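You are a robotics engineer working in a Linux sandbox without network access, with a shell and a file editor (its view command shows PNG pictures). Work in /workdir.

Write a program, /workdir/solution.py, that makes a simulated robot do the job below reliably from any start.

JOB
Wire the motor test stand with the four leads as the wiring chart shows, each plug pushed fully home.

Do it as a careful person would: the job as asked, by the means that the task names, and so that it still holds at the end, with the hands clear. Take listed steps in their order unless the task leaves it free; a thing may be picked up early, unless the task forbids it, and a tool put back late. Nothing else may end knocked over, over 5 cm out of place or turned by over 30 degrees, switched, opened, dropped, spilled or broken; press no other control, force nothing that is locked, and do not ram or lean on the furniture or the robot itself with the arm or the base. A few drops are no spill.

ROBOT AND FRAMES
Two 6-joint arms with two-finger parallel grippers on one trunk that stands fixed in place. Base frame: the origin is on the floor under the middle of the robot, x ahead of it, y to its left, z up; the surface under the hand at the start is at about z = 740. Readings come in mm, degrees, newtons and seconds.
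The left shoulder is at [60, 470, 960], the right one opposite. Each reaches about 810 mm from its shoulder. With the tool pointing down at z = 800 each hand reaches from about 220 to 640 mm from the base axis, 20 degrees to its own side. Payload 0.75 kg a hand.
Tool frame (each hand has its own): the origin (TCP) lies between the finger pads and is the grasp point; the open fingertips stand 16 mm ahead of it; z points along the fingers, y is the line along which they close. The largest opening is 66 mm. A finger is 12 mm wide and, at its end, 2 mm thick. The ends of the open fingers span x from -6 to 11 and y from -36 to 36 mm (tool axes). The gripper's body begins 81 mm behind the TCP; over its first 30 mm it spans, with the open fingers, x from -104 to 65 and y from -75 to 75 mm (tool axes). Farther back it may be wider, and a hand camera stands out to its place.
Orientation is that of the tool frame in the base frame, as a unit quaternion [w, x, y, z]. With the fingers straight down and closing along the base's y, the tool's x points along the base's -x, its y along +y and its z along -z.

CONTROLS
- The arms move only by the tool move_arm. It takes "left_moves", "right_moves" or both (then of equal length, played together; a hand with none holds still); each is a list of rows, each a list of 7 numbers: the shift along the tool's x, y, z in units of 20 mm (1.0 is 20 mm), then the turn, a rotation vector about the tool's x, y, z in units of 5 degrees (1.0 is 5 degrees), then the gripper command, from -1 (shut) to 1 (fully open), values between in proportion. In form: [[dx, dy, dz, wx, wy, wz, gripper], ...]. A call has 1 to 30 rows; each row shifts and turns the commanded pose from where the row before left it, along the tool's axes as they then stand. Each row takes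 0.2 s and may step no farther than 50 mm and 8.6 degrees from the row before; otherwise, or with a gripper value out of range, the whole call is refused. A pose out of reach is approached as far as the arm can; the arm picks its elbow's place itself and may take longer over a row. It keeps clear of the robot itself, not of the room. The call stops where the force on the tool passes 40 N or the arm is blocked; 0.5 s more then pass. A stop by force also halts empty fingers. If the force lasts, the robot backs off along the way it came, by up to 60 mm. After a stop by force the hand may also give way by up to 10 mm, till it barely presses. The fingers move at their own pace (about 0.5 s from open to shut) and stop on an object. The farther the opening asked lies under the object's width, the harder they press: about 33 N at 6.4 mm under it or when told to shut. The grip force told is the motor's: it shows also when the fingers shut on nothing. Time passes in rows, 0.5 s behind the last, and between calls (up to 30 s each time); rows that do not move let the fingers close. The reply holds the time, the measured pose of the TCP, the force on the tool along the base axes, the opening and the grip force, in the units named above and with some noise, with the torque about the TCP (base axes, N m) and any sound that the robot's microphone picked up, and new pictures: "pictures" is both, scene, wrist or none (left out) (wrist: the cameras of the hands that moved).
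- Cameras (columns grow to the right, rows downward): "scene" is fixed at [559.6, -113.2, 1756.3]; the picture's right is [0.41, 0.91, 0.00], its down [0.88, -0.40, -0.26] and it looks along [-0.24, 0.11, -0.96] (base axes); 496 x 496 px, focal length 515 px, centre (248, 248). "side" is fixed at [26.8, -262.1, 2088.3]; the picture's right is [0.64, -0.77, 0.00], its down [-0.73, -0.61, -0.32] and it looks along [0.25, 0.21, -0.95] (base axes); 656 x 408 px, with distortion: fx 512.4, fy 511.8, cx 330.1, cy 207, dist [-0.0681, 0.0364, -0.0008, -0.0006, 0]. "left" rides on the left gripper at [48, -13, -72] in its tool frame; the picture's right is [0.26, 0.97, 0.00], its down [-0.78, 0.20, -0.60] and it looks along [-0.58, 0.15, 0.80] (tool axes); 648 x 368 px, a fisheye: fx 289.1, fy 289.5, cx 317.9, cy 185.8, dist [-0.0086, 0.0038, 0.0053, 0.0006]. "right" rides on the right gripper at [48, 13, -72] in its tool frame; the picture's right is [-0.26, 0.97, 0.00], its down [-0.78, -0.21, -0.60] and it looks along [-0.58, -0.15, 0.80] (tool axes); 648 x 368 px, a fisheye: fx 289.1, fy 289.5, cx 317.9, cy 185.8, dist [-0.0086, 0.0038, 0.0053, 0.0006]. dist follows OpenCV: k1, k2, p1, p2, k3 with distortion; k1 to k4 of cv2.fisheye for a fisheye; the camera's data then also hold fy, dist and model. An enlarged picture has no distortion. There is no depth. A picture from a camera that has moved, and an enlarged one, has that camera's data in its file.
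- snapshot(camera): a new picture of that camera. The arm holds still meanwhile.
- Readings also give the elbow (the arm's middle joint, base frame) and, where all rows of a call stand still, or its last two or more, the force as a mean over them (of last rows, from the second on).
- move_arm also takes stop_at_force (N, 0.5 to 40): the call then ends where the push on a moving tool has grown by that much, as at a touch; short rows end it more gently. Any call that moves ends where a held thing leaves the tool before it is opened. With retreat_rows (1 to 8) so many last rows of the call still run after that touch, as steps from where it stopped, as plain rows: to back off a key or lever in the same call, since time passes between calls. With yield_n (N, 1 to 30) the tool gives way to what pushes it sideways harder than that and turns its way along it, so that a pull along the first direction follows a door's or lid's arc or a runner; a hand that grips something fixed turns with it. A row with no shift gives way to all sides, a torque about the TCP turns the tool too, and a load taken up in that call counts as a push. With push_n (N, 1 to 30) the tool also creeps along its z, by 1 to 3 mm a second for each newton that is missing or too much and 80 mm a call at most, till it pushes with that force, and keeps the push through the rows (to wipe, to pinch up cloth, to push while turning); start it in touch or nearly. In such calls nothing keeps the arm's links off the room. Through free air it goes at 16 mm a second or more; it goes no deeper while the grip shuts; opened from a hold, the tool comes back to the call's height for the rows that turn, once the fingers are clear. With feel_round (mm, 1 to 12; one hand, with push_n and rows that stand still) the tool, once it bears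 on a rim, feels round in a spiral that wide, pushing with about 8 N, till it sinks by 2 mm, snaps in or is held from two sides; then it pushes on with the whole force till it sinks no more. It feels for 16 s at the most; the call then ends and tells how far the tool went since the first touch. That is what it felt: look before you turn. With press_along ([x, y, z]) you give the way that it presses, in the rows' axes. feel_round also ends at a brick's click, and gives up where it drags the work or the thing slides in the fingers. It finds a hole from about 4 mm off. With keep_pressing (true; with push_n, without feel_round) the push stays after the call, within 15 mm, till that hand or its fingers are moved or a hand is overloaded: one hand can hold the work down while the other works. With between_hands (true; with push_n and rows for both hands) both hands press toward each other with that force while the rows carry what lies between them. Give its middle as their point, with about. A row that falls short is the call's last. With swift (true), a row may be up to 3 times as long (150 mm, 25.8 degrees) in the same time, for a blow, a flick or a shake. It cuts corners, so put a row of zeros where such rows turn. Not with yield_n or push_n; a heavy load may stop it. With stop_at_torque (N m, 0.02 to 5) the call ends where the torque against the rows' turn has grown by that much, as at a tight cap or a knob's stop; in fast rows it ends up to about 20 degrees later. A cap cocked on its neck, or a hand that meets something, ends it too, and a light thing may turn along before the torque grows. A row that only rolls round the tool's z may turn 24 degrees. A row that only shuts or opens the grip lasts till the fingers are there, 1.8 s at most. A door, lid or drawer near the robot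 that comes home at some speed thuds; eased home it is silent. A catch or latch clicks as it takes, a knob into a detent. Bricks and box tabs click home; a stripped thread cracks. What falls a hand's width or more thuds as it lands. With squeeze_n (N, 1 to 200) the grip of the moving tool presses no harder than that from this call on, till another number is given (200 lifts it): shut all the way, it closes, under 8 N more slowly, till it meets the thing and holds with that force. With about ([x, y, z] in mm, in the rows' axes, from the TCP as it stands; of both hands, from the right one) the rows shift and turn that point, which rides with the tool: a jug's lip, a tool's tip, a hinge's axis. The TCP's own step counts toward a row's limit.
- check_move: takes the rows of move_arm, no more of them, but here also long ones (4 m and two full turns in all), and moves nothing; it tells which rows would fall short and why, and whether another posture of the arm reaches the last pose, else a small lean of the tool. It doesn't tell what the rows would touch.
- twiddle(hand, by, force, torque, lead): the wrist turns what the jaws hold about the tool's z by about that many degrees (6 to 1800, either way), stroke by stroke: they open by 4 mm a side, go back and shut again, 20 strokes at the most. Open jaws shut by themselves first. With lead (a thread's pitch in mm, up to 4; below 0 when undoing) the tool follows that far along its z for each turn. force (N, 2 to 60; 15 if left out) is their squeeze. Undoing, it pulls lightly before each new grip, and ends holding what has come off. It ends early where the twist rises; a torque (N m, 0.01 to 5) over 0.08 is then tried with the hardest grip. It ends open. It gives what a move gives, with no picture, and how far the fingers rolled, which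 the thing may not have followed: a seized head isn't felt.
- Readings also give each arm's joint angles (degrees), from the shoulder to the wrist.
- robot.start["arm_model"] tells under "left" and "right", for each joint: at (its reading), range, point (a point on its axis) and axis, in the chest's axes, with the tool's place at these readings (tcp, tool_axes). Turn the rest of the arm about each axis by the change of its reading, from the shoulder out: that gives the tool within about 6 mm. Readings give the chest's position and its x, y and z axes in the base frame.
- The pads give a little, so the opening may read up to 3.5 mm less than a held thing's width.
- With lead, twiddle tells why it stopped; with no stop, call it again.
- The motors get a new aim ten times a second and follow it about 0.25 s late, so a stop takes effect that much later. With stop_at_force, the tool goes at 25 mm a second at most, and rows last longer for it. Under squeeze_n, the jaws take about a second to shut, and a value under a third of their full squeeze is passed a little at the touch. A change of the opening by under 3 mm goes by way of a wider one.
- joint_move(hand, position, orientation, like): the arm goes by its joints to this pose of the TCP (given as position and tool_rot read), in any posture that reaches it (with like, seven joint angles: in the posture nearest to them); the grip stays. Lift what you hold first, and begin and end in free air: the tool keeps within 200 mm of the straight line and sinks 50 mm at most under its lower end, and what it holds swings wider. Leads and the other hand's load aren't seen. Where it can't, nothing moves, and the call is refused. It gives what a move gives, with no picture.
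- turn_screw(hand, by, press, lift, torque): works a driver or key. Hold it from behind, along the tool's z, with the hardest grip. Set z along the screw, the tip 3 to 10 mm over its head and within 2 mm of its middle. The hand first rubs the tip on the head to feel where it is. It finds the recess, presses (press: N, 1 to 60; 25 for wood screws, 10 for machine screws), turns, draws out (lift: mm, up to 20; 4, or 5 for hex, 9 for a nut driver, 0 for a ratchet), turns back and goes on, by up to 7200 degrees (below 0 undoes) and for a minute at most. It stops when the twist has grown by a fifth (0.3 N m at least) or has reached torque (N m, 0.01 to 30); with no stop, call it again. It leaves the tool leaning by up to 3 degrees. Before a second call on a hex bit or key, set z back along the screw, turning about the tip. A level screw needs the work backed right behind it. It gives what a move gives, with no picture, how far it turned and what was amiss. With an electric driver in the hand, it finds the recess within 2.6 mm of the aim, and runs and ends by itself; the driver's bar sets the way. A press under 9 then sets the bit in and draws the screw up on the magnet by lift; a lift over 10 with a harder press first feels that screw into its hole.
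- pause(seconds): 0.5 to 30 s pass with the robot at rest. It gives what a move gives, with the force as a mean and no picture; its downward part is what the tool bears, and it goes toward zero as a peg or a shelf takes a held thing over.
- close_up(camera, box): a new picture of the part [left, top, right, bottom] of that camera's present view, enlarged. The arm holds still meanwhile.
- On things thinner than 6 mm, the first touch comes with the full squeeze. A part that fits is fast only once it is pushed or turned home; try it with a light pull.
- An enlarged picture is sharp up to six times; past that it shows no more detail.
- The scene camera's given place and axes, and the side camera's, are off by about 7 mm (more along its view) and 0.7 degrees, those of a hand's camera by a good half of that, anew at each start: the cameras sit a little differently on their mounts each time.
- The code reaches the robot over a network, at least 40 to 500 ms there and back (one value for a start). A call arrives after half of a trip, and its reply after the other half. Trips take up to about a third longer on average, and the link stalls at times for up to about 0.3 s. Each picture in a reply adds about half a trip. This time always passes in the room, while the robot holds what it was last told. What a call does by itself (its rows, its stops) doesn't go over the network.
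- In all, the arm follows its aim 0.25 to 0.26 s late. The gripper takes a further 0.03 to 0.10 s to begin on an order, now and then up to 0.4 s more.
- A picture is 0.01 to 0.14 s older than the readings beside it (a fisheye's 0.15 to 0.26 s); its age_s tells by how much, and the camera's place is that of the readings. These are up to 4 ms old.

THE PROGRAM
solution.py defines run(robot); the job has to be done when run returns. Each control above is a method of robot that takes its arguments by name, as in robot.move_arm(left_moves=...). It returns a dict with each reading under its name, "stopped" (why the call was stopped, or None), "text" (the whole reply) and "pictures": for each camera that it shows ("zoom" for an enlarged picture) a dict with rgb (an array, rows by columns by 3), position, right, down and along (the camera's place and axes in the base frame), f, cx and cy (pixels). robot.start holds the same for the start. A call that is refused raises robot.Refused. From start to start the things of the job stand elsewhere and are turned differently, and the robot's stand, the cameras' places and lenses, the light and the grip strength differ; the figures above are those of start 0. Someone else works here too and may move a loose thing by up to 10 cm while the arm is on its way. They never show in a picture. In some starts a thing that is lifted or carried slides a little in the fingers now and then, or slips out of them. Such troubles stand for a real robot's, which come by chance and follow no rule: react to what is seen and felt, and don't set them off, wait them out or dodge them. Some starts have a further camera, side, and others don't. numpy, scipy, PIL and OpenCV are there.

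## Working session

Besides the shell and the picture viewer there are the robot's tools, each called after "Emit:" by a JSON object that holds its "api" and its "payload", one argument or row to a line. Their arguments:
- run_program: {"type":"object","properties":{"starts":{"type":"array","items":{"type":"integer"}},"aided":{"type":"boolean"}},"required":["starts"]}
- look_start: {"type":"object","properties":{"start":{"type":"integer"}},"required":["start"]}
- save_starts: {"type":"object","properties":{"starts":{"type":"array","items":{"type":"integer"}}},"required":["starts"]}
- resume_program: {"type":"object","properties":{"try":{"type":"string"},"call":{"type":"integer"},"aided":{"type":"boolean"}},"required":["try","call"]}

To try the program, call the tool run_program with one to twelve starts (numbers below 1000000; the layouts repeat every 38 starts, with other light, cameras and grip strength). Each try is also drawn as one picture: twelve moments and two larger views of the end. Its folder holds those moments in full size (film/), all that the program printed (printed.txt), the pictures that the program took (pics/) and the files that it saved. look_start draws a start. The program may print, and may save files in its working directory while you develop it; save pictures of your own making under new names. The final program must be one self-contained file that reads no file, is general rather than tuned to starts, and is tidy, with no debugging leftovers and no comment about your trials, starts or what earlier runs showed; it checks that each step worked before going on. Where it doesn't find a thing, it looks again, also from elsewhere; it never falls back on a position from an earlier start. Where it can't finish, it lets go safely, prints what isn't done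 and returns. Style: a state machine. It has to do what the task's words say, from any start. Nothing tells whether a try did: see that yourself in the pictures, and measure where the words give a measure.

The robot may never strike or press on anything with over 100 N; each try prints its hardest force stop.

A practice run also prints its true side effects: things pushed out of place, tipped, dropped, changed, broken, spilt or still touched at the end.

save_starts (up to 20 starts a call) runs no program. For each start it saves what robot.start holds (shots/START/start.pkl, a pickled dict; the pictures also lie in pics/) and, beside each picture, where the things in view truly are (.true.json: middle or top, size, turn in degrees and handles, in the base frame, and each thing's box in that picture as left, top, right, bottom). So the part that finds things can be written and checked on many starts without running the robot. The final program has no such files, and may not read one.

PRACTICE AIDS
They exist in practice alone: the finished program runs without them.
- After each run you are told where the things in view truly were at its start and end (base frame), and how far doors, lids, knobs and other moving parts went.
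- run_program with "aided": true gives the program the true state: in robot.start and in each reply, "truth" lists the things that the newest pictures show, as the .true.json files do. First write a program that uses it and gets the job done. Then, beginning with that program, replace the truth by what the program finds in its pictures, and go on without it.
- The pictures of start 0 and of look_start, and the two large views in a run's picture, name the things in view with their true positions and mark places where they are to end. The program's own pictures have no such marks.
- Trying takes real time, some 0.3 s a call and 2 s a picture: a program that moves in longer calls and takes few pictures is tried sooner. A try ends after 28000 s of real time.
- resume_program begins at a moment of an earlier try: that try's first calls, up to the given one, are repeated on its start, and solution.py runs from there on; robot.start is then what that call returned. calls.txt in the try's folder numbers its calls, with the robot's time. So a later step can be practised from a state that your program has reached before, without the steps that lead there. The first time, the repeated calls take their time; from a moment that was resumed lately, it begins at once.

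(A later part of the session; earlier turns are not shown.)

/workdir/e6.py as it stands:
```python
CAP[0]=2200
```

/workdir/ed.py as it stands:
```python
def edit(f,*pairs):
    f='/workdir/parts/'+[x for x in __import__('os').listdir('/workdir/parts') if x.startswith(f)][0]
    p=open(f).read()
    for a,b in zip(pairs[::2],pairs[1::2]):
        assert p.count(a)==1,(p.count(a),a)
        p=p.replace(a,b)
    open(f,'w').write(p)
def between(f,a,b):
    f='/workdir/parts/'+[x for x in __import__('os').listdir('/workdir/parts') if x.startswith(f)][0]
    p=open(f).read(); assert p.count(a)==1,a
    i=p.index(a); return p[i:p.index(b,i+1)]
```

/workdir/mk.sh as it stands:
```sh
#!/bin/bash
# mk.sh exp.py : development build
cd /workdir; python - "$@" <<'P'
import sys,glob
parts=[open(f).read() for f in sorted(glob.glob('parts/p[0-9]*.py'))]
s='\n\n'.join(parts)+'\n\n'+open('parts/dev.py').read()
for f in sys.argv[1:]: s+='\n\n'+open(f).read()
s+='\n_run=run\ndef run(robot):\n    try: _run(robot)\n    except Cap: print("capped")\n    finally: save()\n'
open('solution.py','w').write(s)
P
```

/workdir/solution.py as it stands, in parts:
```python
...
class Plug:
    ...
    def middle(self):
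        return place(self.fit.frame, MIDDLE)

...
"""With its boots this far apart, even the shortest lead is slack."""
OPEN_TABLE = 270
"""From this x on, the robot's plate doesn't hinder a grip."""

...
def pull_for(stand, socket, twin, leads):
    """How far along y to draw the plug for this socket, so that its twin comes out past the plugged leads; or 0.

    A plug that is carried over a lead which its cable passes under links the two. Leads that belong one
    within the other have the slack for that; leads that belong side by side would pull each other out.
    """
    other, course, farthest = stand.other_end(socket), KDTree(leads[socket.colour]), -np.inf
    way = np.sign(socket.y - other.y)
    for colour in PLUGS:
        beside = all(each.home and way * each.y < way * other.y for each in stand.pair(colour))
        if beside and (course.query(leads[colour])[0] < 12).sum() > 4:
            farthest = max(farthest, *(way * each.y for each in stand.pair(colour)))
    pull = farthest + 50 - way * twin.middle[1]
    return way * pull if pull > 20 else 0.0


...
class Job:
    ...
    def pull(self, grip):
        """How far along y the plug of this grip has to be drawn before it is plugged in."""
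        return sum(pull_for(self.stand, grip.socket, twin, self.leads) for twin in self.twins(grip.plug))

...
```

```bash
cd /workdir; cat parts/p5*
```

```text
# ---------------------------------------------------------------------------- arms

DOWN = pose(turn=180 * Y)


def reading_pose(reply, side):
    w, x, y, z = reply[f"{side}_tool_rot"]
    return pose(reply[f"{side}_position"], Rotation.from_quat([x, y, z, w]).as_rotvec(degrees=True))


def pose_from_axes(origin, axes):
    return pose(origin, Rotation.from_matrix(np.array(axes).T).as_rotvec(degrees=True))


def camera_pose(data):
    return pose_from_axes(data["position"], [data["right"], data["down"], data["along"]])


def tool_pose(position, yaw=0.0, tilt=0.0):
    """A hand that points down, leaning its fingers by tilt toward the direction yaw."""
    return pose(position, yaw * Z) @ pose(turn=-tilt * Y) @ DOWN


def view_pose(centre, distance, yaw, tilt):
    """A hand whose camera sees this point just clear of the fingertips."""
    return tool_pose(centre, yaw, tilt) @ pose([0.22 * distance - 48, 0, 72 - distance])


def between(start, end, step, turn_step):
    """The poses along the straight way from start to end, without the first."""
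    shift, turn = end[:3, 3] - start[:3, 3], turn_of(inv(start) @ end)
    count = int(max(1, np.ceil(norm(shift) / step), np.ceil(norm(turn) / turn_step)))
    return [moved(start @ pose(turn=turn * k / count), shift * k / count) for k in range(1, count + 1)]


class Chain:
    """An arm's six joints, and the way from their angles to the tool's pose and back."""

    USED = [0, 1, 3, 4, 5, 6]

    def __init__(self, start, side):
        model, chest = start["arm_model"][side], np.array(start["chest position"])
        self.home, self.limits = np.array(model["at"])[self.USED], np.array(model["range"])[self.USED]
        self.limits[3:5] = np.clip(self.limits[3:5], [[-128], [2]], 128)  # the wrist neither straightens nor flips
        self.points, self.axes = np.array(model["point"])[self.USED] + chest, unit(np.array(model["axis"])[self.USED])
        self.tool = pose_from_axes(model["tcp"] + chest, model["tool_axes"])
        self.shoulder, elbow, _, wrist = self.points[1:5]
        self.wrist, self.length = place(inv(self.tool), wrist), norm(elbow - self.shoulder) + norm(wrist - elbow)

    def forward(self, joints):
        """The tool's pose, and how it changes with each joint."""
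        turns = Rotation.from_rotvec(self.axes * (joints - self.home)[:, None], degrees=True).as_matrix()
        frame, axes, points = np.eye(4), np.empty((6, 3)), np.empty((6, 3))
        for k, (turn, point) in enumerate(zip(turns, self.points)):
            axes[k], points[k] = frame[:3, :3] @ self.axes[k], frame[:3, :3] @ point + frame[:3, 3]
            frame[:3, :3] = frame[:3, :3] @ turn
            frame[:3, 3] = points[k] - frame[:3, :3] @ point
        frame = frame @ self.tool
        return frame, np.r_[np.radians(np.cross(axes, frame[:3, 3] - points)).T, axes.T]

    def solve(self, target, joints):
        """The joint angles near these that give the pose, or None."""
        for _ in range(25):
            frame, rates = self.forward(joints)
            error = np.r_[target[:3, 3] - frame[:3, 3], turn_of(target @ inv(frame))]
            if np.abs(error).max() < 0.01:
                return joints
            step = np.linalg.solve(rates.T @ rates + 1e-3 * np.eye(6), rates.T @ error)
            joints = joints + step * min(1, 20 / np.abs(step).max())
        return None

    def spare_reach(self, target):
        """How much farther the wrist could go from the shoulder."""
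        return self.length - norm(place(target, self.wrist) - self.shoulder)

    def bearing(self, point):
        x, y, _ = point - self.shoulder
        return np.degrees(np.arctan2(y, x))

    def posture(self, target):
        """Joint angles for this pose, with the elbow up and well within all limits, or None."""
        if self.spare_reach(target) < 6:
            return None
        swing = self.bearing(place(target, self.wrist)) - self.bearing(self.points[4])
        twist = heading(target) - heading(self.tool) - swing
        joints = self.solve(target, self.home + np.array([swing, 0, 0, 0, 0, wrapped(twist)]) * self.axes[:, 2].round())
        if joints is None:
            return None
        joints = wrapped(joints)
        return joints if np.all((self.limits[:, 0] + 8 < joints) & (joints < self.limits[:, 1] - 8)) else None

    def glides(self, start, end):
        """Whether the tool can go straight from one pose to the other without the wrist having to unwind."""
        path = [joints for joints in map(self.posture, (start, *between(start, end, 200, 20))) if joints is not None]
        return all(np.abs(after - before).max() < 120 for before, after in zip(path, path[1:]))

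    def drawn_in(self, target):
        """The pose, brought toward the shoulder as far as needed to be in easy reach."""
        inward = unit((self.shoulder - place(target, self.wrist)) * (1, 1, 0))
        for _ in range(3):
            target = moved(target, inward * max(0, 10 - self.spare_reach(target)))
        return target

    def dead_band(self, joints):
        """How far friction lets each joint trail its command; it grows as the arm reaches out."""
        lever = np.degrees(abs(self.forward(joints)[1][2, 1]))
        return np.array([0.0005 * lever, 0.00135 * lever, 0.33, 0.03, 0.03, 0.1])


class Hand:
    """One arm with its gripper and camera. Its joints and poses are the readings, corrected by the offsets."""

    STIFFNESS = np.radians([70, 265, 220, 35, 60, 10])
    """Newton metres for each degree that a joint's command leads it."""

    def __init__(self, robot, side):
        self.robot, self.side, self.sign = robot, side, 1 if side == "left" else -1
        self.chain, self.lens = Chain(robot.start, side), robot.start["pictures"][side]
        self.mount = self.given_mount = inv(reading_pose(robot.start, side)) @ camera_pose(self.lens)
        self.offsets, self.friction_lead, self.grip, self.white = np.zeros(6), np.zeros(6), 1.0, np.full(3, 170.0)
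        self.read(robot.start)
        self.command, self.command_known = self.joints, True

    def correct(self, offsets):
        self.command, self.offsets = self.command + offsets - self.offsets, offsets
        self.read(self.reply)

    def read(self, reply):
        self.reply, self.opening = reply, reply[f"{self.side}_gripper_width"]
        self.force = np.array(reply[f"{self.side}_contact_force"])  # dev
        self.locate(reading_pose(reply, self.side))

    def locate(self, tool_as_read):
        angles = np.array(self.reply[f"{self.side}_joint angles"])[Chain.USED]
        solved = self.chain.solve(tool_as_read, angles)
        self.joints = (angles if solved is None else solved) + self.offsets
        self.tool = self.chain.forward(self.joints)[0]

    def as_read(self, joints):
        """The tool's pose at these joint angles, as the robot reckons it."""
        return self.chain.forward(joints - self.offsets)[0]

    def send(self, commands):
        """Steps the command through these joint angles. False if the move was stopped or fell short."""
        poses = [self.as_read(joints) for joints in (self.command, *commands)]
        poses = poses[:1] + [each for start, end in zip(poses, poses[1:]) for each in between(start, end, 48, 8.3)]
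        steps = [inv(start) @ end for start, end in zip(poses, poses[1:])]
        rows = [[*(step[:3, 3] / 20).tolist(), *(turn_of(step) / 5).tolist(), self.grip] for step in steps]
        for first in range(0, len(rows), 30):
            self.read(self.robot.move_arm(**{f"{self.side}_moves": rows[first:first + 30]}))
            note(self, len(rows))  # dev
            if self.reply["stopped"] or "out of reach" in self.reply["text"]:
                self.forget_command()
                return False
        self.command = commands[-1]
        return True

    def forget_command(self):
        self.command, self.command_known, self.friction_lead = self.joints, False, np.zeros(6)

    def restate_command(self):
        """Rows are steps from the last command; after a move that ended early, this makes it known again."""
        tool, like = self.as_read(self.command), np.insert(self.command - self.offsets, 2, 0)
        orientation = np.roll(Rotation.from_matrix(tool[:3, :3]).as_quat(), 1)
        with contextlib.suppress(self.robot.Refused):
            self.read(self.robot.joint_move(hand=self.side, position=tool[:3, 3].tolist(),
                                            orientation=orientation.tolist(), like=like.tolist()))
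            self.command_known = not self.reply["stopped"]
            note(self, "restated")  # dev

    def follow(self, path):
        """Takes the arm through these joint angles, leading each joint by its sag and its dead band."""
        joints, sag, commands = self.joints, self.command - self.joints - self.friction_lead, []
        for goal in path:
            change = goal - joints
            new_lead = self.chain.dead_band(goal) * np.sign(change)
            self.friction_lead = np.where(np.abs(change) > 0.03, new_lead, self.friction_lead)
            rates = self.chain.forward(joints + change / 2)[1]
            count = max(norm(rates[:3] @ change) / 40, norm(rates[3:] @ change) / 7, np.abs(change).max() / 8)
            commands += list(np.linspace(joints, goal, int(count) + 2)[1:] + self.friction_lead + sag)
            joints = goal
        self.wanted = self.chain.forward(joints)[0]  # dev
        return bool(commands) and self.send(commands)

    def move(self, *targets):
        """Goes through these poses in straight lines."""
        waypoints = [each for start, end in zip((self.tool, *targets), targets) for each in between(start, end, 24, 6)]
        return self.follow([joints for joints in map(self.chain.posture, waypoints) if joints is not None])

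    def ease(self, target):
        """Goes slowly to a pose nearby, and lets the arm settle there."""
        return self.move(*between(self.tool, target, 5, 2), target, target)

    def swing(self, target):
        """Goes by the joints to a pose in free air, or as near to it as the arm reaches."""
        if not self.command_known:
            self.restate_command()
        joints = self.chain.posture(self.chain.drawn_in(target))
        return joints is not None and self.follow([joints])

    def lead_toward(self, direction):
        """By how much each joint's command has to lead it for the tool to go this way in free air."""
        sag = self.command - self.joints - self.friction_lead
        change = np.linalg.lstsq(self.chain.forward(self.joints)[1], np.r_[direction, 0, 0, 0], rcond=None)[0]
        self.friction_lead = self.chain.dead_band(self.joints) * np.clip(change / 0.02, -1, 1)
        return sag + self.friction_lead

    def press(self, target, lead, force, point):
        """Aims at a pose nearby, and presses with this force at this point.

        The joints differ in stiffness, so each one's command leads by what its share of the force
        needs, on top of the lead that it had in free air.
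        """
        joints, rates = self.chain.solve(target, self.joints), self.chain.forward(self.joints)[1]
        if joints is None:
            return False
        torques = (np.degrees(rates[:3].T @ force) + rates[3:].T @ np.cross(point - self.tool[:3, 3], force)) / 1000
        self.wanted = target  # dev
        command = joints + lead + torques / self.STIFFNESS
        return self.send([(self.command + command) / 2, command, command, command])

    def wipe(self, shift):
        """Sets the fingertips lightly on the table just below them, and draws them along it."""
        back = self.tool[:3, :3].T
        for step in (0 * shift, shift / 15):
            rows = [[*(back @ step / 20).tolist(), 0, 0, 0, self.grip]] * 15
            self.read(self.robot.move_arm(**{f"{self.side}_moves": rows}, push_n=3, press_along=(back @ -Z).tolist()))
            note(self, "wipe")  # dev
        self.forget_command()

    def set_opening(self, opening):
        """Sets the opening that the fingers take during the next move."""
        self.grip = float(2 * opening / FULL_OPENING - 1)

    def open_to(self, opening):
        self.set_opening(opening)
        return self.send([self.command])

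    def look(self, centre, radius):
        """An enlarged picture of what lies within the radius of this point, taken once the arm has settled."""
        self.read(self.robot.pause(seconds=0.5))
        rim = place(inv(self.tool @ self.mount), centre) + np.c_[outline_of([2 * radius], 12), np.zeros(12)]
        angle = np.arctan2(norm(rim[:, :2], axis=1), rim[:, 2])
        pixels = unit(rim[:, :2]) * angle[:, None] * self.lens["f"] + (self.lens["cx"], self.lens["cy"])
        size = np.array(self.lens["rgb"].shape[1::-1])
        box = [*np.clip(pixels.min(axis=0), 0, size - 40), *np.clip(pixels.max(axis=0), 40, size)]
        reply = self.robot.close_up(camera=self.side, box=[int(each) for each in box])
        data = reply["pictures"]["zoom"]
        "heard" in reply["text"] and log("NOTE in close_up", reply["text"][-80:].replace("\n", " "))  # dev
        self.locate(camera_pose(data) @ inv(self.given_mount))
        picture = Picture(data, self.tool, self.mount, self.opening, self.white)
        keep(self, data, picture)  # dev
        return picture

    def find_fingers(self):
        """Finds where the camera truly sits on the hand, from the outline of the open fingers."""
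        picture = self.look(place(self.tool, 5 * Z), 55)
        spread = [5] * 3 + [0.4] * 3
        fits = [fit_edges(picture, finger_edges, start, picture.tool, picture.camera, spread, [16, 9, 5, 4])
                for start in match_outline(picture, finger_edges, picture.tool, 110)]
        fit = max(fits, key=Fit.share, default=None)
        show(picture, fit, "fingers")  # dev
        if fit is None or fit.share() < 0.6:
            return False
        self.mount = inv(fit.frame) @ picture.camera
        return True
```

Emit:
{"api": "run_program", "payload": {
  "starts": [254,258,110,251]
}}

```text
start 254: the program ran to its end; ended at 853 s after 680 calls; force stops 0; side effects: none; picture: runs/051_start254/film.png
truly, at the start (base frame, mm): orange lead middle [416.0, -144.0, 745.0]; orange plug middle [394.0, 57.0, 750.0], turned 6.0 degrees; orange plug middle [434.0, -347.0, 750.0], turned -174.0 degrees; grey lead middle [307.0, 89.0, 745.0]; grey plug middle [329.0, 270.0, 748.0], turned -9.0 degrees; grey plug middle [324.0, -89.0, 751.0], turned -162.0 degrees; yellow lead middle [242.0, -45.0, 743.0]; yellow plug middle [192.0, 203.0, 748.0], turned 11.0 degrees; yellow plug middle [291.0, -293.0, 748.0], turned -169.0 degrees; green lead middle [299.0, -93.0, 744.0]; green plug middle [258.0, 216.0, 747.0], turned 8.0 degrees; green plug middle [324.0, -403.0, 747.0], turned -174.0 degrees
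truly, at the end (base frame, mm): orange lead middle [362.0, -125.0, 762.0]; orange plug middle [469.0, -45.0, 776.0], turned -90.0 degrees; orange plug middle [469.0, -205.0, 776.0], turned -90.0 degrees; grey lead middle [375.0, 187.0, 760.0]; grey plug middle [468.0, 270.0, 776.0], turned -90.0 degrees; grey plug middle [468.0, 135.0, 776.0], turned -90.0 degrees; yellow lead middle [351.0, -124.0, 756.0]; yellow plug middle [469.0, 15.0, 776.0], turned -90.0 degrees; yellow plug middle [469.0, -265.0, 776.0], turned -90.0 degrees; green lead middle [337.0, -127.0, 755.0]; green plug middle [468.0, 75.0, 776.0], turned -90.0 degrees; green plug middle [468.0, -325.0, 776.0], turned -90.0 degrees
All eight plugs are home.

start 258: the program ran to its end; ended at 743 s after 678 calls; force stops 0; side effects: none; picture: runs/051_start258/film.png
truly, at the start (base frame, mm): orange lead middle [413.0, -161.0, 745.0]; orange plug middle [414.0, 42.0, 750.0], turned -1.0 degrees; orange plug middle [408.0, -364.0, 750.0], turned 179.0 degrees; grey lead middle [454.0, 173.0, 744.0]; grey plug middle [413.0, 351.0, 748.0], turned 12.0 degrees; grey plug middle [492.0, -5.0, 748.0], turned -167.0 degrees; yellow lead middle [300.0, -113.0, 743.0]; yellow plug middle [357.0, 133.0, 748.0], turned -14.0 degrees; yellow plug middle [239.0, -359.0, 748.0], turned 167.0 degrees; green lead middle [359.0, -75.0, 743.0]; green plug middle [419.0, 232.0, 747.0], turned -11.0 degrees; green plug middle [295.0, -381.0, 747.0], turned 169.0 degrees
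truly, at the end (base frame, mm): orange lead middle [412.0, -126.0, 763.0]; orange plug middle [519.0, -45.0, 776.0], turned -90.0 degrees; orange plug middle [519.0, -205.0, 776.0], turned -89.0 degrees; grey lead middle [421.0, 202.0, 761.0]; grey plug middle [518.0, 270.0, 776.0], turned -90.0 degrees; grey plug middle [518.0, 135.0, 776.0], turned -90.0 degrees; yellow lead middle [401.0, -125.0, 756.0]; yellow plug middle [519.0, 15.0, 776.0], turned -90.0 degrees; yellow plug middle [519.0, -265.0, 776.0], turned -90.0 degrees; green lead middle [387.0, -127.0, 755.0]; green plug middle [518.0, 75.0, 776.0], turned -90.0 degrees; green plug middle [518.0, -325.0, 776.0], turned -90.0 degrees
All eight plugs are home.

start 110: the program ran to its end; ended at 817 s after 711 calls; force stops 0; side effects: none; picture: runs/051_start110/film.png
truly, at the start (base frame, mm): orange lead middle [433.0, -236.0, 745.0]; orange plug middle [429.0, -33.0, 750.0], turned 1.0 degrees; orange plug middle [433.0, -439.0, 750.0], turned -179.0 degrees; grey lead middle [313.0, 84.0, 744.0]; grey plug middle [318.0, 266.0, 748.0], turned 5.0 degrees; grey plug middle [286.0, -96.0, 748.0], turned 171.0 degrees; yellow lead middle [312.0, -133.0, 744.0]; yellow plug middle [269.0, 116.0, 748.0], turned 10.0 degrees; yellow plug middle [361.0, -381.0, 748.0], turned -163.0 degrees; green lead middle [352.0, -149.0, 743.0]; green plug middle [365.0, 163.0, 747.0], turned -3.0 degrees; green plug middle [337.0, -461.0, 747.0], turned 180.0 degrees
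truly, at the end (base frame, mm): orange lead middle [362.0, -125.0, 763.0]; orange plug middle [469.0, -45.0, 776.0], turned -90.0 degrees; orange plug middle [469.0, -205.0, 776.0], turned -90.0 degrees; grey lead middle [370.0, 204.0, 763.0]; grey plug middle [468.0, 270.0, 776.0], turned -90.0 degrees; grey plug middle [468.0, 135.0, 776.0], turned -90.0 degrees; yellow lead middle [355.0, -110.0, 757.0]; yellow plug middle [469.0, 15.0, 776.0], turned -90.0 degrees; yellow plug middle [469.0, -264.0, 776.0], turned -92.0 degrees; green lead middle [337.0, -127.0, 755.0]; green plug middle [469.0, 75.0, 776.0], turned -90.0 degrees; green plug middle [468.0, -325.0, 776.0], turned -90.0 degrees
All eight plugs are home.

start 251: the program ran to its end; ended at 936 s after 735 calls; force stops 0; side effects: none; picture: runs/051_start251/film.png
truly, at the start (base frame, mm): orange lead middle [321.0, -61.0, 745.0]; orange plug middle [322.0, 142.0, 750.0], turned 0.0 degrees; orange plug middle [322.0, -265.0, 750.0], turned -179.0 degrees; grey lead middle [353.0, 83.0, 744.0]; grey plug middle [367.0, 265.0, 748.0], turned -5.0 degrees; grey plug middle [339.0, -99.0, 748.0], turned 177.0 degrees; yellow lead middle [238.0, -105.0, 743.0]; yellow plug middle [280.0, 144.0, 748.0], turned -9.0 degrees; yellow plug middle [196.0, -355.0, 748.0], turned 173.0 degrees; green lead middle [220.0, 83.0, 744.0]; green plug middle [279.0, 386.0, 747.0], turned -5.0 degrees; green plug middle [237.0, -215.0, 750.0], turned -157.0 degrees; wiring chart middle [735.0, 13.0, 873.0], turned -91.0 degrees
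truly, at the end (base frame, mm): orange lead middle [362.0, -75.0, 763.0]; orange plug middle [469.0, 5.0, 776.0], turned -90.0 degrees; orange plug middle [469.0, -155.0, 776.0], turned -89.0 degrees; grey lead middle [370.0, 253.0, 762.0]; grey plug middle [468.0, 320.0, 776.0], turned -90.0 degrees; grey plug middle [468.0, 185.0, 776.0], turned -90.0 degrees; yellow lead middle [351.0, -73.0, 757.0]; yellow plug middle [469.0, 65.0, 776.0], turned -90.0 degrees; yellow plug middle [469.0, -215.0, 776.0], turned -90.0 degrees; green lead middle [342.0, -87.0, 755.0]; green plug middle [468.0, 125.0, 776.0], turned -90.0 degrees; green plug middle [468.0, -275.0, 776.0], turned -90.0 degrees
All eight plugs are home.
```

```bash
cd /workdir; for r in runs/051_*; do echo == $r; grep -E "UNTHREAD|PLAN.*close|LAY|STOP" $r/log.txt | cut -c1-200; done
```

```text
== runs/051_start110
  PLAN orange [428. -39. 748.] -> servo t0f0 right direct st -17 op 35 dep 4.5 roll -7 tilt 20 yaw 0 hind 0.0 cost 1.1 post 0.4 close
  PLAN orange [ 366. -346.  748.] -> motor t0f0 right direct st -22 op 35 dep 2.3 roll 0 tilt 20 yaw 0 hind 0.5 cost 1.6 post -2.8 close
  PLAN yellow [ 355. -377.  746.] -> motor t0f0 right direct st -13 op 24 dep 4.3 roll 0 tilt 20 yaw 0 hind 0.0 cost 0.9 post 1.4 close
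  PLAN yellow [268. 108. 748.] -> servo t0f0 left direct st -17 op 30 dep 4.3 roll 0 tilt 20 yaw 0 hind 0.0 cost 0.0 post -2.8 close
  PLAN grey [318. 259. 746.] -> jog b t0f0 left direct st -17 op 35 dep 4.8 roll 0 tilt 20 yaw 0 hind 0.0 cost 0.0 post 2.4 close
UNTHREAD 137.83211011986415 [316.17 247.5  818.97] [330.   385.33 818.97]
  PLAN grey [312.   9. 747.] -> servo t0f0 left direct st -26 op 35 dep 4.8 roll 0 tilt 20 yaw 0 hind 0.0 cost 0.9 post -2.8 close
  PLAN green [ 334. -458.  746.] -> motor t0f0 right direct st -17 op 37 dep 3.3 roll 0 tilt 20 yaw 0 hind 0.0 cost 0.0 post 2.3 close
UNTHREAD -73.45390541264297 [ 331.47 -446.92  817.27] [ 331.47 -520.    817.76]
  PLAN green [362. 106. 746.] -> servo t0f0 left direct st -17 op 37 dep 3.3 roll 0 tilt 20 yaw 0 hind 0.0 cost 0.0 post -2.8 close
== runs/051_start251
  PLAN grey [374. 260. 745.] -> jog b t0f0 left direct st -17 op 35 dep 4.8 roll 0 tilt 20 yaw 0 hind 0.0 cost 0.0 post 0.4 close
  PLAN grey [347.  42. 745.] -> servo t0f0 left direct st -17 op 35 dep 0.3 roll 0 tilt 20 yaw 0 hind 1.0 cost 1.6 post -2.8 close
  PLAN orange [ 330. -256.  749.] -> motor t0f0 right direct st -17 op 35 dep 6.8 roll 0 tilt 20 yaw 0 hind 0.0 cost 0.0 post 0.7 close
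  PLAN orange [321. 140. 749.] -> servo t0f0 left direct st -17 op 29 dep 6.8 roll 0 tilt 20 yaw 0 hind 0.0 cost 0.5 post -2.8 close
  PLAN yellow [ 205. -347.  747.] -> motor t0f0 right RAKE-17 st -70 op 8 dep 0.0 roll 0.0 tilt -36 yaw 96.69289107245064 hind 0.0 cost 6.6 post 1.5 close
  PLAN yellow [ 319. -317.  747.] -> motor t1f0 right direct st -17 op 30 dep 4.3 roll 0 tilt 20 yaw 0 hind 0.0 cost 0.0 post 1.5 close
  PLAN yellow [287. 139. 748.] -> servo t0f0 left direct st -17 op 30 dep 4.3 roll 0 tilt 20 yaw 0 hind 0.0 cost 0.0 post -2.8 close
  PLAN green [ 299. -205.  745.] -> motor t0f0 right direct st -17 op 37 dep 3.3 roll 0 tilt 20 yaw 0 hind 0.0 cost 0.0 post 2.3 close
UNTHREAD -244.8656033262816 [ 298.12 -195.42  816.32] [ 330.   -440.28  816.32]
  PLAN green [291. 216. 745.] -> servo t0f0 left direct st -17 op 37 dep 3.3 roll 0 tilt 20 yaw 0 hind 0.0 cost 0.0 post -2.8 close
== runs/051_start254
  PLAN grey [333. 262. 745.] -> jog b t0f0 left direct st -17 op 35 dep 4.8 roll 0 tilt 20 yaw 0 hind 0.0 cost 0.0 post 0.4 close
  PLAN grey [327. -12. 750.] -> servo t0f0 left direct st -26 op 35 dep 2.4 roll -14 tilt 20 yaw 0 hind 0.0 cost 2.1 post -2.8 close
  PLAN orange [399.  51. 748.] -> servo t0f0 right direct st -17 op 35 dep 6.8 roll 0 tilt 20 yaw 0 hind 0.0 cost 0.1 post 0.5 close
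  PLAN orange [ 401. -331.  748.] -> motor t0f0 right direct st -17 op 35 dep 6.8 roll 0 tilt 20 yaw 0 hind 0.0 cost 0.0 post -2.8 close
  PLAN yellow [ 292. -288.  746.] -> motor t0f0 right direct st -17 op 30 dep 4.3 roll 0 tilt 20 yaw 0 hind 0.0 cost 0.0 post 1.5 close
UNTHREAD -114.24184809154218 [ 285.14 -279.38  817.48] [ 330.   -393.62  817.48]
  PLAN yellow [217.  98. 748.] -> servo t0f0 left direct st -17 op 24 dep -0.5 roll 21 tilt 20 yaw 0 hind 0.0 cost 5.4 post -2.8 close
  PLAN green [ 324. -397.  745.] -> motor t0f0 right direct st -17 op 37 dep 3.3 roll 0 tilt 20 yaw 0 hind 0.0 cost 0.0 post 2.2 close
UNTHREAD -120.80215020131305 [ 316.55 -384.91  818.41] [ 330.   -505.71  818.41]
  PLAN green [369. 132. 749.] -> servo t0f0 left direct st -13 op 31 dep -1.2 roll 7 tilt 20 yaw 0 hind 3.2 cost 7.6 post -1.1 close
== runs/051_start258
  PLAN orange [414.  34. 750.] -> servo t0f0 right direct st -17 op 35 dep 6.8 roll 0 tilt 20 yaw 0 hind 0.0 cost 0.0 post 0.6 close
  PLAN orange [ 383. -348.  749.] -> motor t0f0 right direct st -17 op 35 dep 6.8 roll 0 tilt 20 yaw 0 hind 0.0 cost 0.0 post -2.8 close
  PLAN grey [417. 343. 745.] -> jog b t0f0 left direct st -17 op 35 dep 4.8 roll 0 tilt 20 yaw 0 hind 0.0 cost 0.0 post 2.4 close
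  PLAN grey [490.  -1. 744.] -> servo t0f0 left direct st -17 op 35 dep 1.4 roll 7 tilt 34 yaw 0 hind 0.0 cost 1.9 post -2.8 close
  PLAN yellow [ 238. -355.  747.] -> motor t0f0 right direct st -26 op 30 dep 2.3 roll -7 tilt 20 yaw 0 hind 0.0 cost 2.1 post 1.7 close
UNTHREAD -44.818492469874755 [ 244.52 -338.19  820.9 ] [ 330.  -383.   820.9]
  PLAN yellow [350. 116. 745.] -> servo t0f0 left direct st -17 op 30 dep 3.7 roll 0 tilt 27 yaw 0 hind 0.0 cost 0.7 post -2.8 close
  PLAN green [ 293. -379.  745.] -> motor t0f0 right direct st -17 op 37 dep 3.3 roll 0 tilt 20 yaw 0 hind 0.0 cost 0.0 post 2.4 close
UNTHREAD -142.7099620704011 [ 288.56 -367.93  818.98] [ 330.   -510.64  818.98]
  PLAN green [405. 132. 744.] -> servo t0f0 left direct st -22 op 37 dep 3.3 roll 0 tilt 20 yaw 0 hind 3.0 cost 3.5 post -1.3 close
```

View /workdir/runs/051_start254/film.png

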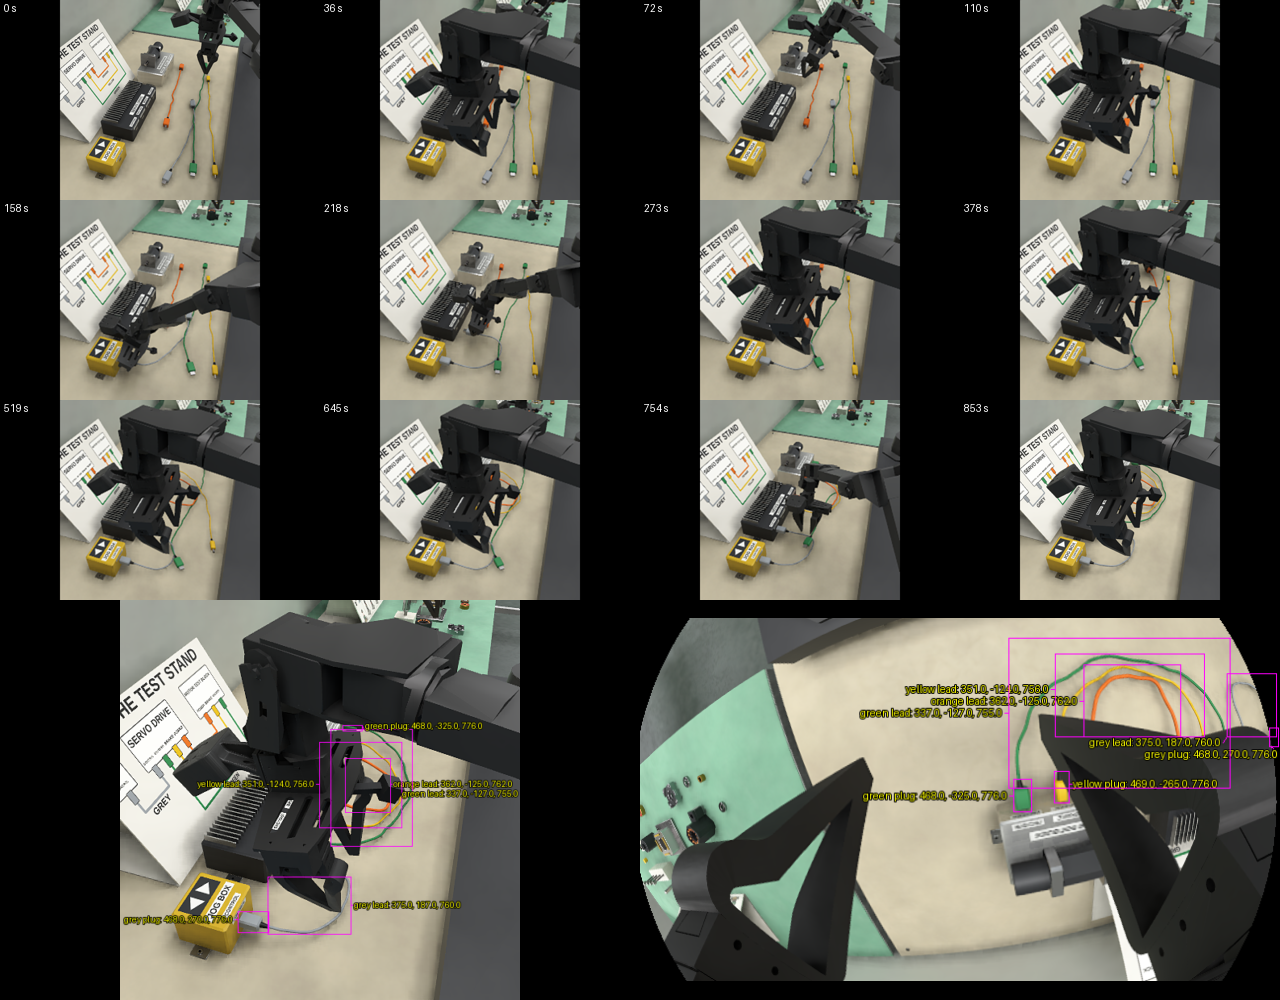

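```bash
cd /workdir; r=runs/051_start254; grep -n -E "UNTHREAD|STATE (survey|approach|grasp|lift|carry|align|release)|^  \[[0-9]+\] (held|inspect)" $r/log.txt | tail -32 | cut -c1-150; ls $r/o | tail -60 | tr '\n' ' '; ls $r/pics | wc -l; cat sheet.py
```

```text
702:UNTHREAD -120.80215020131305 [ 316.55 -384.91  818.41] [ 330.   -505.71  818.41]
704:STATE carry
706:STATE align
758:STATE release
762:  [164] inspect green -0.12 0.84: share 0.72 n 266 [ 482.2 -328.8  775.2] hd -0.7 [ 0.2 -1.2]
763:  [164] inspect green -0.12 0.84: share 0.95 n 363 [ 482.1 -268.6  774.9] hd -0.6 [0.1 0.7]
765:STATE survey
779:STATE approach
784:STATE grasp
795:STATE lift
797:  [176] held: share 0.86 n 260 [376.9 145.7 807. ] hd 81.1 [9.3 0.3]
799:STATE carry
801:STATE align
868:STATE release
872:  [190] inspect green 0.11 0.98: share 0.85 n 270 [484.9  73.1 775.1] hd -0.3 [0.5 0.7]
873:  [190] inspect green 0.11 0.98: share 0.90 n 527 [484.1  42.8 775.2] hd -0.6 [-0.2  0.9]
877:  [191] inspect grey 0.01 0.98: share 0.73 n 262 [485.8 268.5 774.8] hd -0.3 [ 1.5 -0.2]
878:  [191] inspect grey 0.01 0.98: share 0.95 n 393 [485.2 268.3 774.8] hd -0.6 [0. 1.]
880:  [192] inspect grey -0.01 1.00: share 0.77 n 265 [485.3 133.1 775. ] hd -0.3 [ 2.  -0.2]
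881:  [192] inspect grey -0.01 1.00: share 0.90 n 325 [483.6  43.1 775.5] hd -0.7 [-0.3  1. ]
883:  [193] inspect green 0.12 0.97: share 0.85 n 269 [484.8  73.6 775.3] hd -0.3 [0.5 0.7]
884:  [193] inspect green 0.12 0.97: share 0.90 n 526 [484.   43.4 775.5] hd -0.6 [-0.2  0.8]
886:  [194] inspect yellow -0.01 1.00: share 0.83 n 249 [484.2  13.2 775.7] hd -0.4 [0.4 0.6]
887:  [194] inspect yellow -0.01 1.00: share 0.91 n 547 [484.1  43.2 775.4] hd -0.5 [-0.1  0.9]
890:  [195] inspect orange -0.04 0.99: share 0.85 n 270 [483.9 -47.9 774.6] hd -0.9 [-0.6 -0.3]
891:  [195] inspect orange -0.04 0.99: share 0.92 n 322 [484.7  42.  774.6] hd -0.8 [0.1 0.6]
893:  [196] inspect orange -0.04 0.86: share 0.79 n 251 [ 482.7 -208.2  774.5] hd -0.6 [-0.5  0.1]
894:  [196] inspect orange -0.04 0.86: share 0.96 n 427 [ 481.3 -268.2  774.8] hd -0.9 [-0.4  0.7]
896:  [197] inspect yellow 0.05 0.92: share 0.81 n 248 [ 482.2 -268.3  774.8] hd -0.9 [-0.9  0.4]
897:  [197] inspect yellow 0.05 0.92: share 0.92 n 577 [ 481.9 -268.2  774.7] hd -0.8 [-0.1  0.6]
899:  [198] inspect green -0.06 0.87: share 0.71 n 240 [ 482.1 -328.7  775. ] hd -0.7 [ 0.6 -0.4]
900:  [198] inspect green -0.06 0.87: share 0.95 n 364 [ 482.1 -268.5  774.9] hd -0.6 [0.1 0.7]
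139_both.jpg 140_both.jpg 141_inspect_yellow_-0.04_1.00.jpg 142_survey.jpg 143_survey.jpg 144_survey.jpg 145_survey.jpg 146_survey.jpg 147_survey.jpg 148_survey.jpg 149_survey.jpg 150_green_0.95.jpg 151_green_0.99.jpg 152_green_1.00.jpg 153_held.jpg 154_both.jpg 155_both.jpg 156_both.jpg 157_both.jpg 158_both.jpg 159_both.jpg 160_both.jpg 161_both.jpg 162_both.jpg 163_both.jpg 164_inspect_green_-0.12_0.84.jpg 165_survey.jpg 166_survey.jpg 167_survey.jpg 168_survey.jpg 169_survey.jpg 170_survey.jpg 171_survey.jpg 172_survey.jpg 173_green_0.98.jpg 174_green_0.92.jpg 175_green_0.92.jpg 176_held.jpg 177_both.jpg 178_both.jpg 179_both.jpg 180_both.jpg 181_both.jpg 182_both.jpg 183_both.jpg 184_both.jpg 185_both.jpg 186_both.jpg 187_both.jpg 188_both.jpg 189_both.jpg 190_inspect_green_0.11_0.98.jpg 191_inspect_grey_0.01_0.98.jpg 192_inspect_grey_-0.01_1.00.jpg 193_inspect_green_0.12_0.97.jpg 194_inspect_yellow_-0.01_1.00.jpg 195_inspect_orange_-0.04_0.99.jpg 196_inspect_orange_-0.04_0.86.jpg 197_inspect_yellow_0.05_0.92.jpg 198_inspect_green_-0.06_0.87.jpg 406
import glob,cv2,numpy as np,os,sys
run,a,b,step,size=sys.argv[1],*map(int,sys.argv[2:6])
fs=sorted(glob.glob(f'runs/{run}/pics/*_zoom.png'),key=lambda f:int(os.path.basename(f).split('_')[0]))
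fs=[f for f in fs if a<=int(os.path.basename(f).split('_')[0])<=b][::step]
ims=[cv2.putText(cv2.resize(cv2.imread(f),(size,size),interpolation=cv2.INTER_AREA),os.path.basename(f).split('_')[0],(3,14),0,.5,(0,0,255),2) for f in fs]
n=1280//size
ims+=[ims[0]*0]*(-len(ims)%n)
cv2.imwrite('v/a.png',np.vstack([np.hstack(ims[i:i+n]) for i in range(0,len(ims),n)]))
print(len(fs))
```

```bash
cd /workdir; python - <<'P'
import cv2,glob,numpy as np
def g(r,k): return cv2.resize(cv2.imread(glob.glob(f'runs/{r}/o/{k:03d}_*')[0]),(420,420),interpolation=cv2.INTER_AREA)
r='051_start254'
ims=[g(r,k) for k in (146,169,173,174,175,176)]
cv2.imwrite('v/a.png',np.vstack([np.hstack(ims[:3]),np.hstack(ims[3:])]))
P
```

```text
(no output)
```

View /workdir/v/a.png

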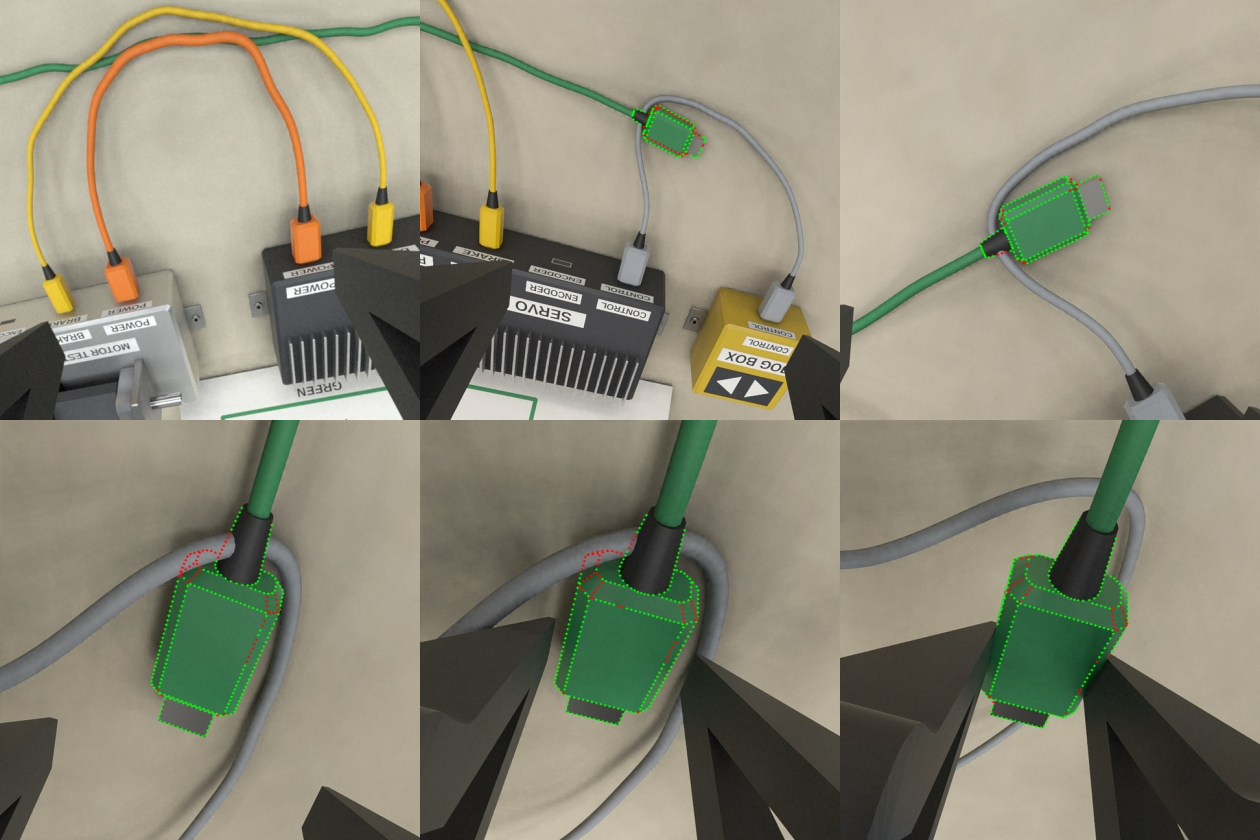

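```bash
cd /workdir; grep -n -E "UNTHREAD|STATE survey|^  \[[0-9]+\] (held)" runs/051_start258/log.txt | tail -8 | cut -c1-150; ls runs/051_start258/o | tail -62 | head -42| tr '\n' ' '; grep -A8 PLUGS runs/051_start254/log.txt | grep -v plan | tail -24 | cut -c1-120
```

```text
510:UNTHREAD -44.818492469874755 [ 244.52 -338.19  820.9 ] [ 330.  -383.   820.9]
578:STATE survey
616:  [132] held: share 0.84 n 214 [348.4 131.5 806.3] hd 86.6 [ 0.  -0.4]
684:STATE survey
719:  [156] held: share 0.83 n 247 [ 283.7 -390.1  807.9] hd -102.1 [-0.4 -0.1]
722:UNTHREAD -142.7099620704011 [ 288.56 -367.93  818.98] [ 330.   -510.64  818.98]
785:STATE survey
817:  [179] held: share 0.85 n 240 [394.7 111.8 807.8] hd 71.2 [-0.5 -0.5]
137_both.jpg 138_both.jpg 139_both.jpg 140_both.jpg 141_both.jpg 142_both.jpg 143_both.jpg 144_inspect_yellow_0.06_0.99.jpg 145_survey.jpg 146_survey.jpg 147_survey.jpg 148_survey.jpg 149_survey.jpg 150_survey.jpg 151_survey.jpg 152_survey.jpg 153_green_0.95.jpg 154_green_1.00.jpg 155_green_0.99.jpg 156_held.jpg 157_both.jpg 158_both.jpg 159_both.jpg 160_both.jpg 161_both.jpg 162_both.jpg 163_both.jpg 164_both.jpg 165_both.jpg 166_both.jpg 167_inspect_green_0.01_0.84.jpg 168_survey.jpg 169_survey.jpg 170_survey.jpg 171_survey.jpg 172_survey.jpg 173_survey.jpg 174_survey.jpg 175_survey.jpg 176_green_0.78.jpg 177_green_1.00.jpg 178_green_1.00.jpg      green [313.59 203.33 745.88] 130 0.99 
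     yellow [217.94 101.37 747.61] 105 0.92
STATE choose
  PLAN yellow [218. 101. 748.] -> servo t0f0 left direct st -17 op 24 dep -0.5 roll 21 tilt 20 yaw 0 hind 0.0 cost 5.3 p
STATE approach
--
PLUGS 
     green [313.64 203.74 745.99] 130 0.99 
     green [ 324.4  -398.88  743.52] -85 0.97
STATE choose
  PLAN green [ 324. -399.  744.] -> motor t0f0 right direct st -17 op 37 dep 3.3 roll 0 tilt 20 yaw 0 hind 0.0 cost 0.0 
STATE approach
   645.3 r at [ 347.8 -390.5  941.5] 4 err [1.  2.4 1. ] F [2.1 2.4 4.2] w 65.9 g 0.1  
  [150] green 0.95: share 0.94 n 162 [ 325.5 -414.   745.6] hd -85.0 [-0.  -2.2]
--
PLUGS 
     green [369.27 133.66 748.79] 81 0.97
STATE choose
  PLAN green [369. 134. 749.] -> servo t0f0 left direct st -13 op 31 dep -1.2 roll 0 tilt 20 yaw 0 hind 2.2 cost 4.7 pos
STATE approach
   743.5 l at [377.1 112.7 947.9] 8 err [-7.9 -3.9  2.2] F [-10.5   9.6  -0.7] w 65.9 g 0.0  
  [173] green 0.98: share 0.90 n 191 [371.5 148.8 748.5] hd 81.0 [14.6  0.5]
STATE choose
  PLAN green [369. 132. 749.] -> servo t0f0 left direct st -13 op 31 dep -1.2 roll 7 tilt 20 yaw 0 hind 3.2 cost 7.6 pos
```

```bash
cd /workdir; python - <<'P'
import cv2,glob,numpy as np
def g(r,k): return cv2.resize(cv2.imread(glob.glob(f'runs/{r}/o/{k:03d}_*')[0]),(320,320),interpolation=cv2.INTER_AREA)
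r='051_start254'
a=[g(r,k) for k in (142,143,144,145)]
r='051_start258'
b=[g(r,k) for k in (145,146,147,148)]
c=[g(r,k) for k in (172,176,177,179)]
cv2.imwrite('v/a.png',np.vstack([np.hstack(a),np.hstack(b),np.hstack(c)]))
P
```

```text
(no output)
```

View /workdir/v/a.png

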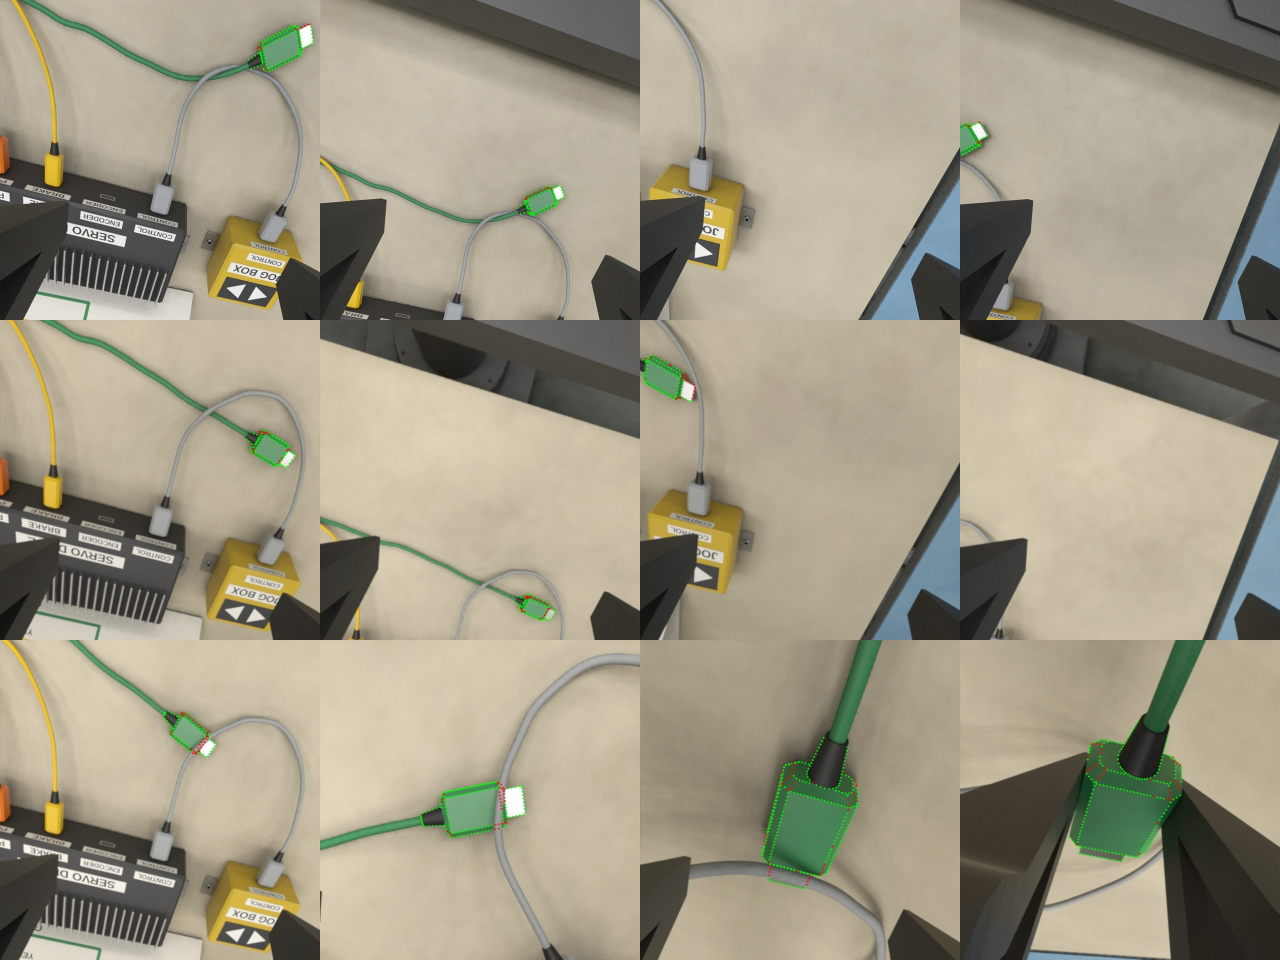

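```bash
cd /workdir; cp -r parts parts_old10; python - <<'P'
from ed import *
edit('p6', '''    pull = farthest + 50 - way * twin.middle[1]
    return way * pull if pull > 20 else 0.0
''', '''    overlap = farthest + 30 - way * twin.middle[1]
    return way * (overlap + LEAD_SLACK) if overlap > 0 else 0.0
''', '''OPEN_TABLE = 270
''', '''LEAD_SLACK = 55
"""A lead on the table straightens by about this much before its far plug follows a pull."""
OPEN_TABLE = 270
''')
P
./mk.sh e6.py; python -c "import solution" && grep -n "LEAD_SLACK" solution.py
```

```text
898:LEAD_SLACK = 55
1161:    return way * (overlap + LEAD_SLACK) if overlap > 0 else 0.0
```

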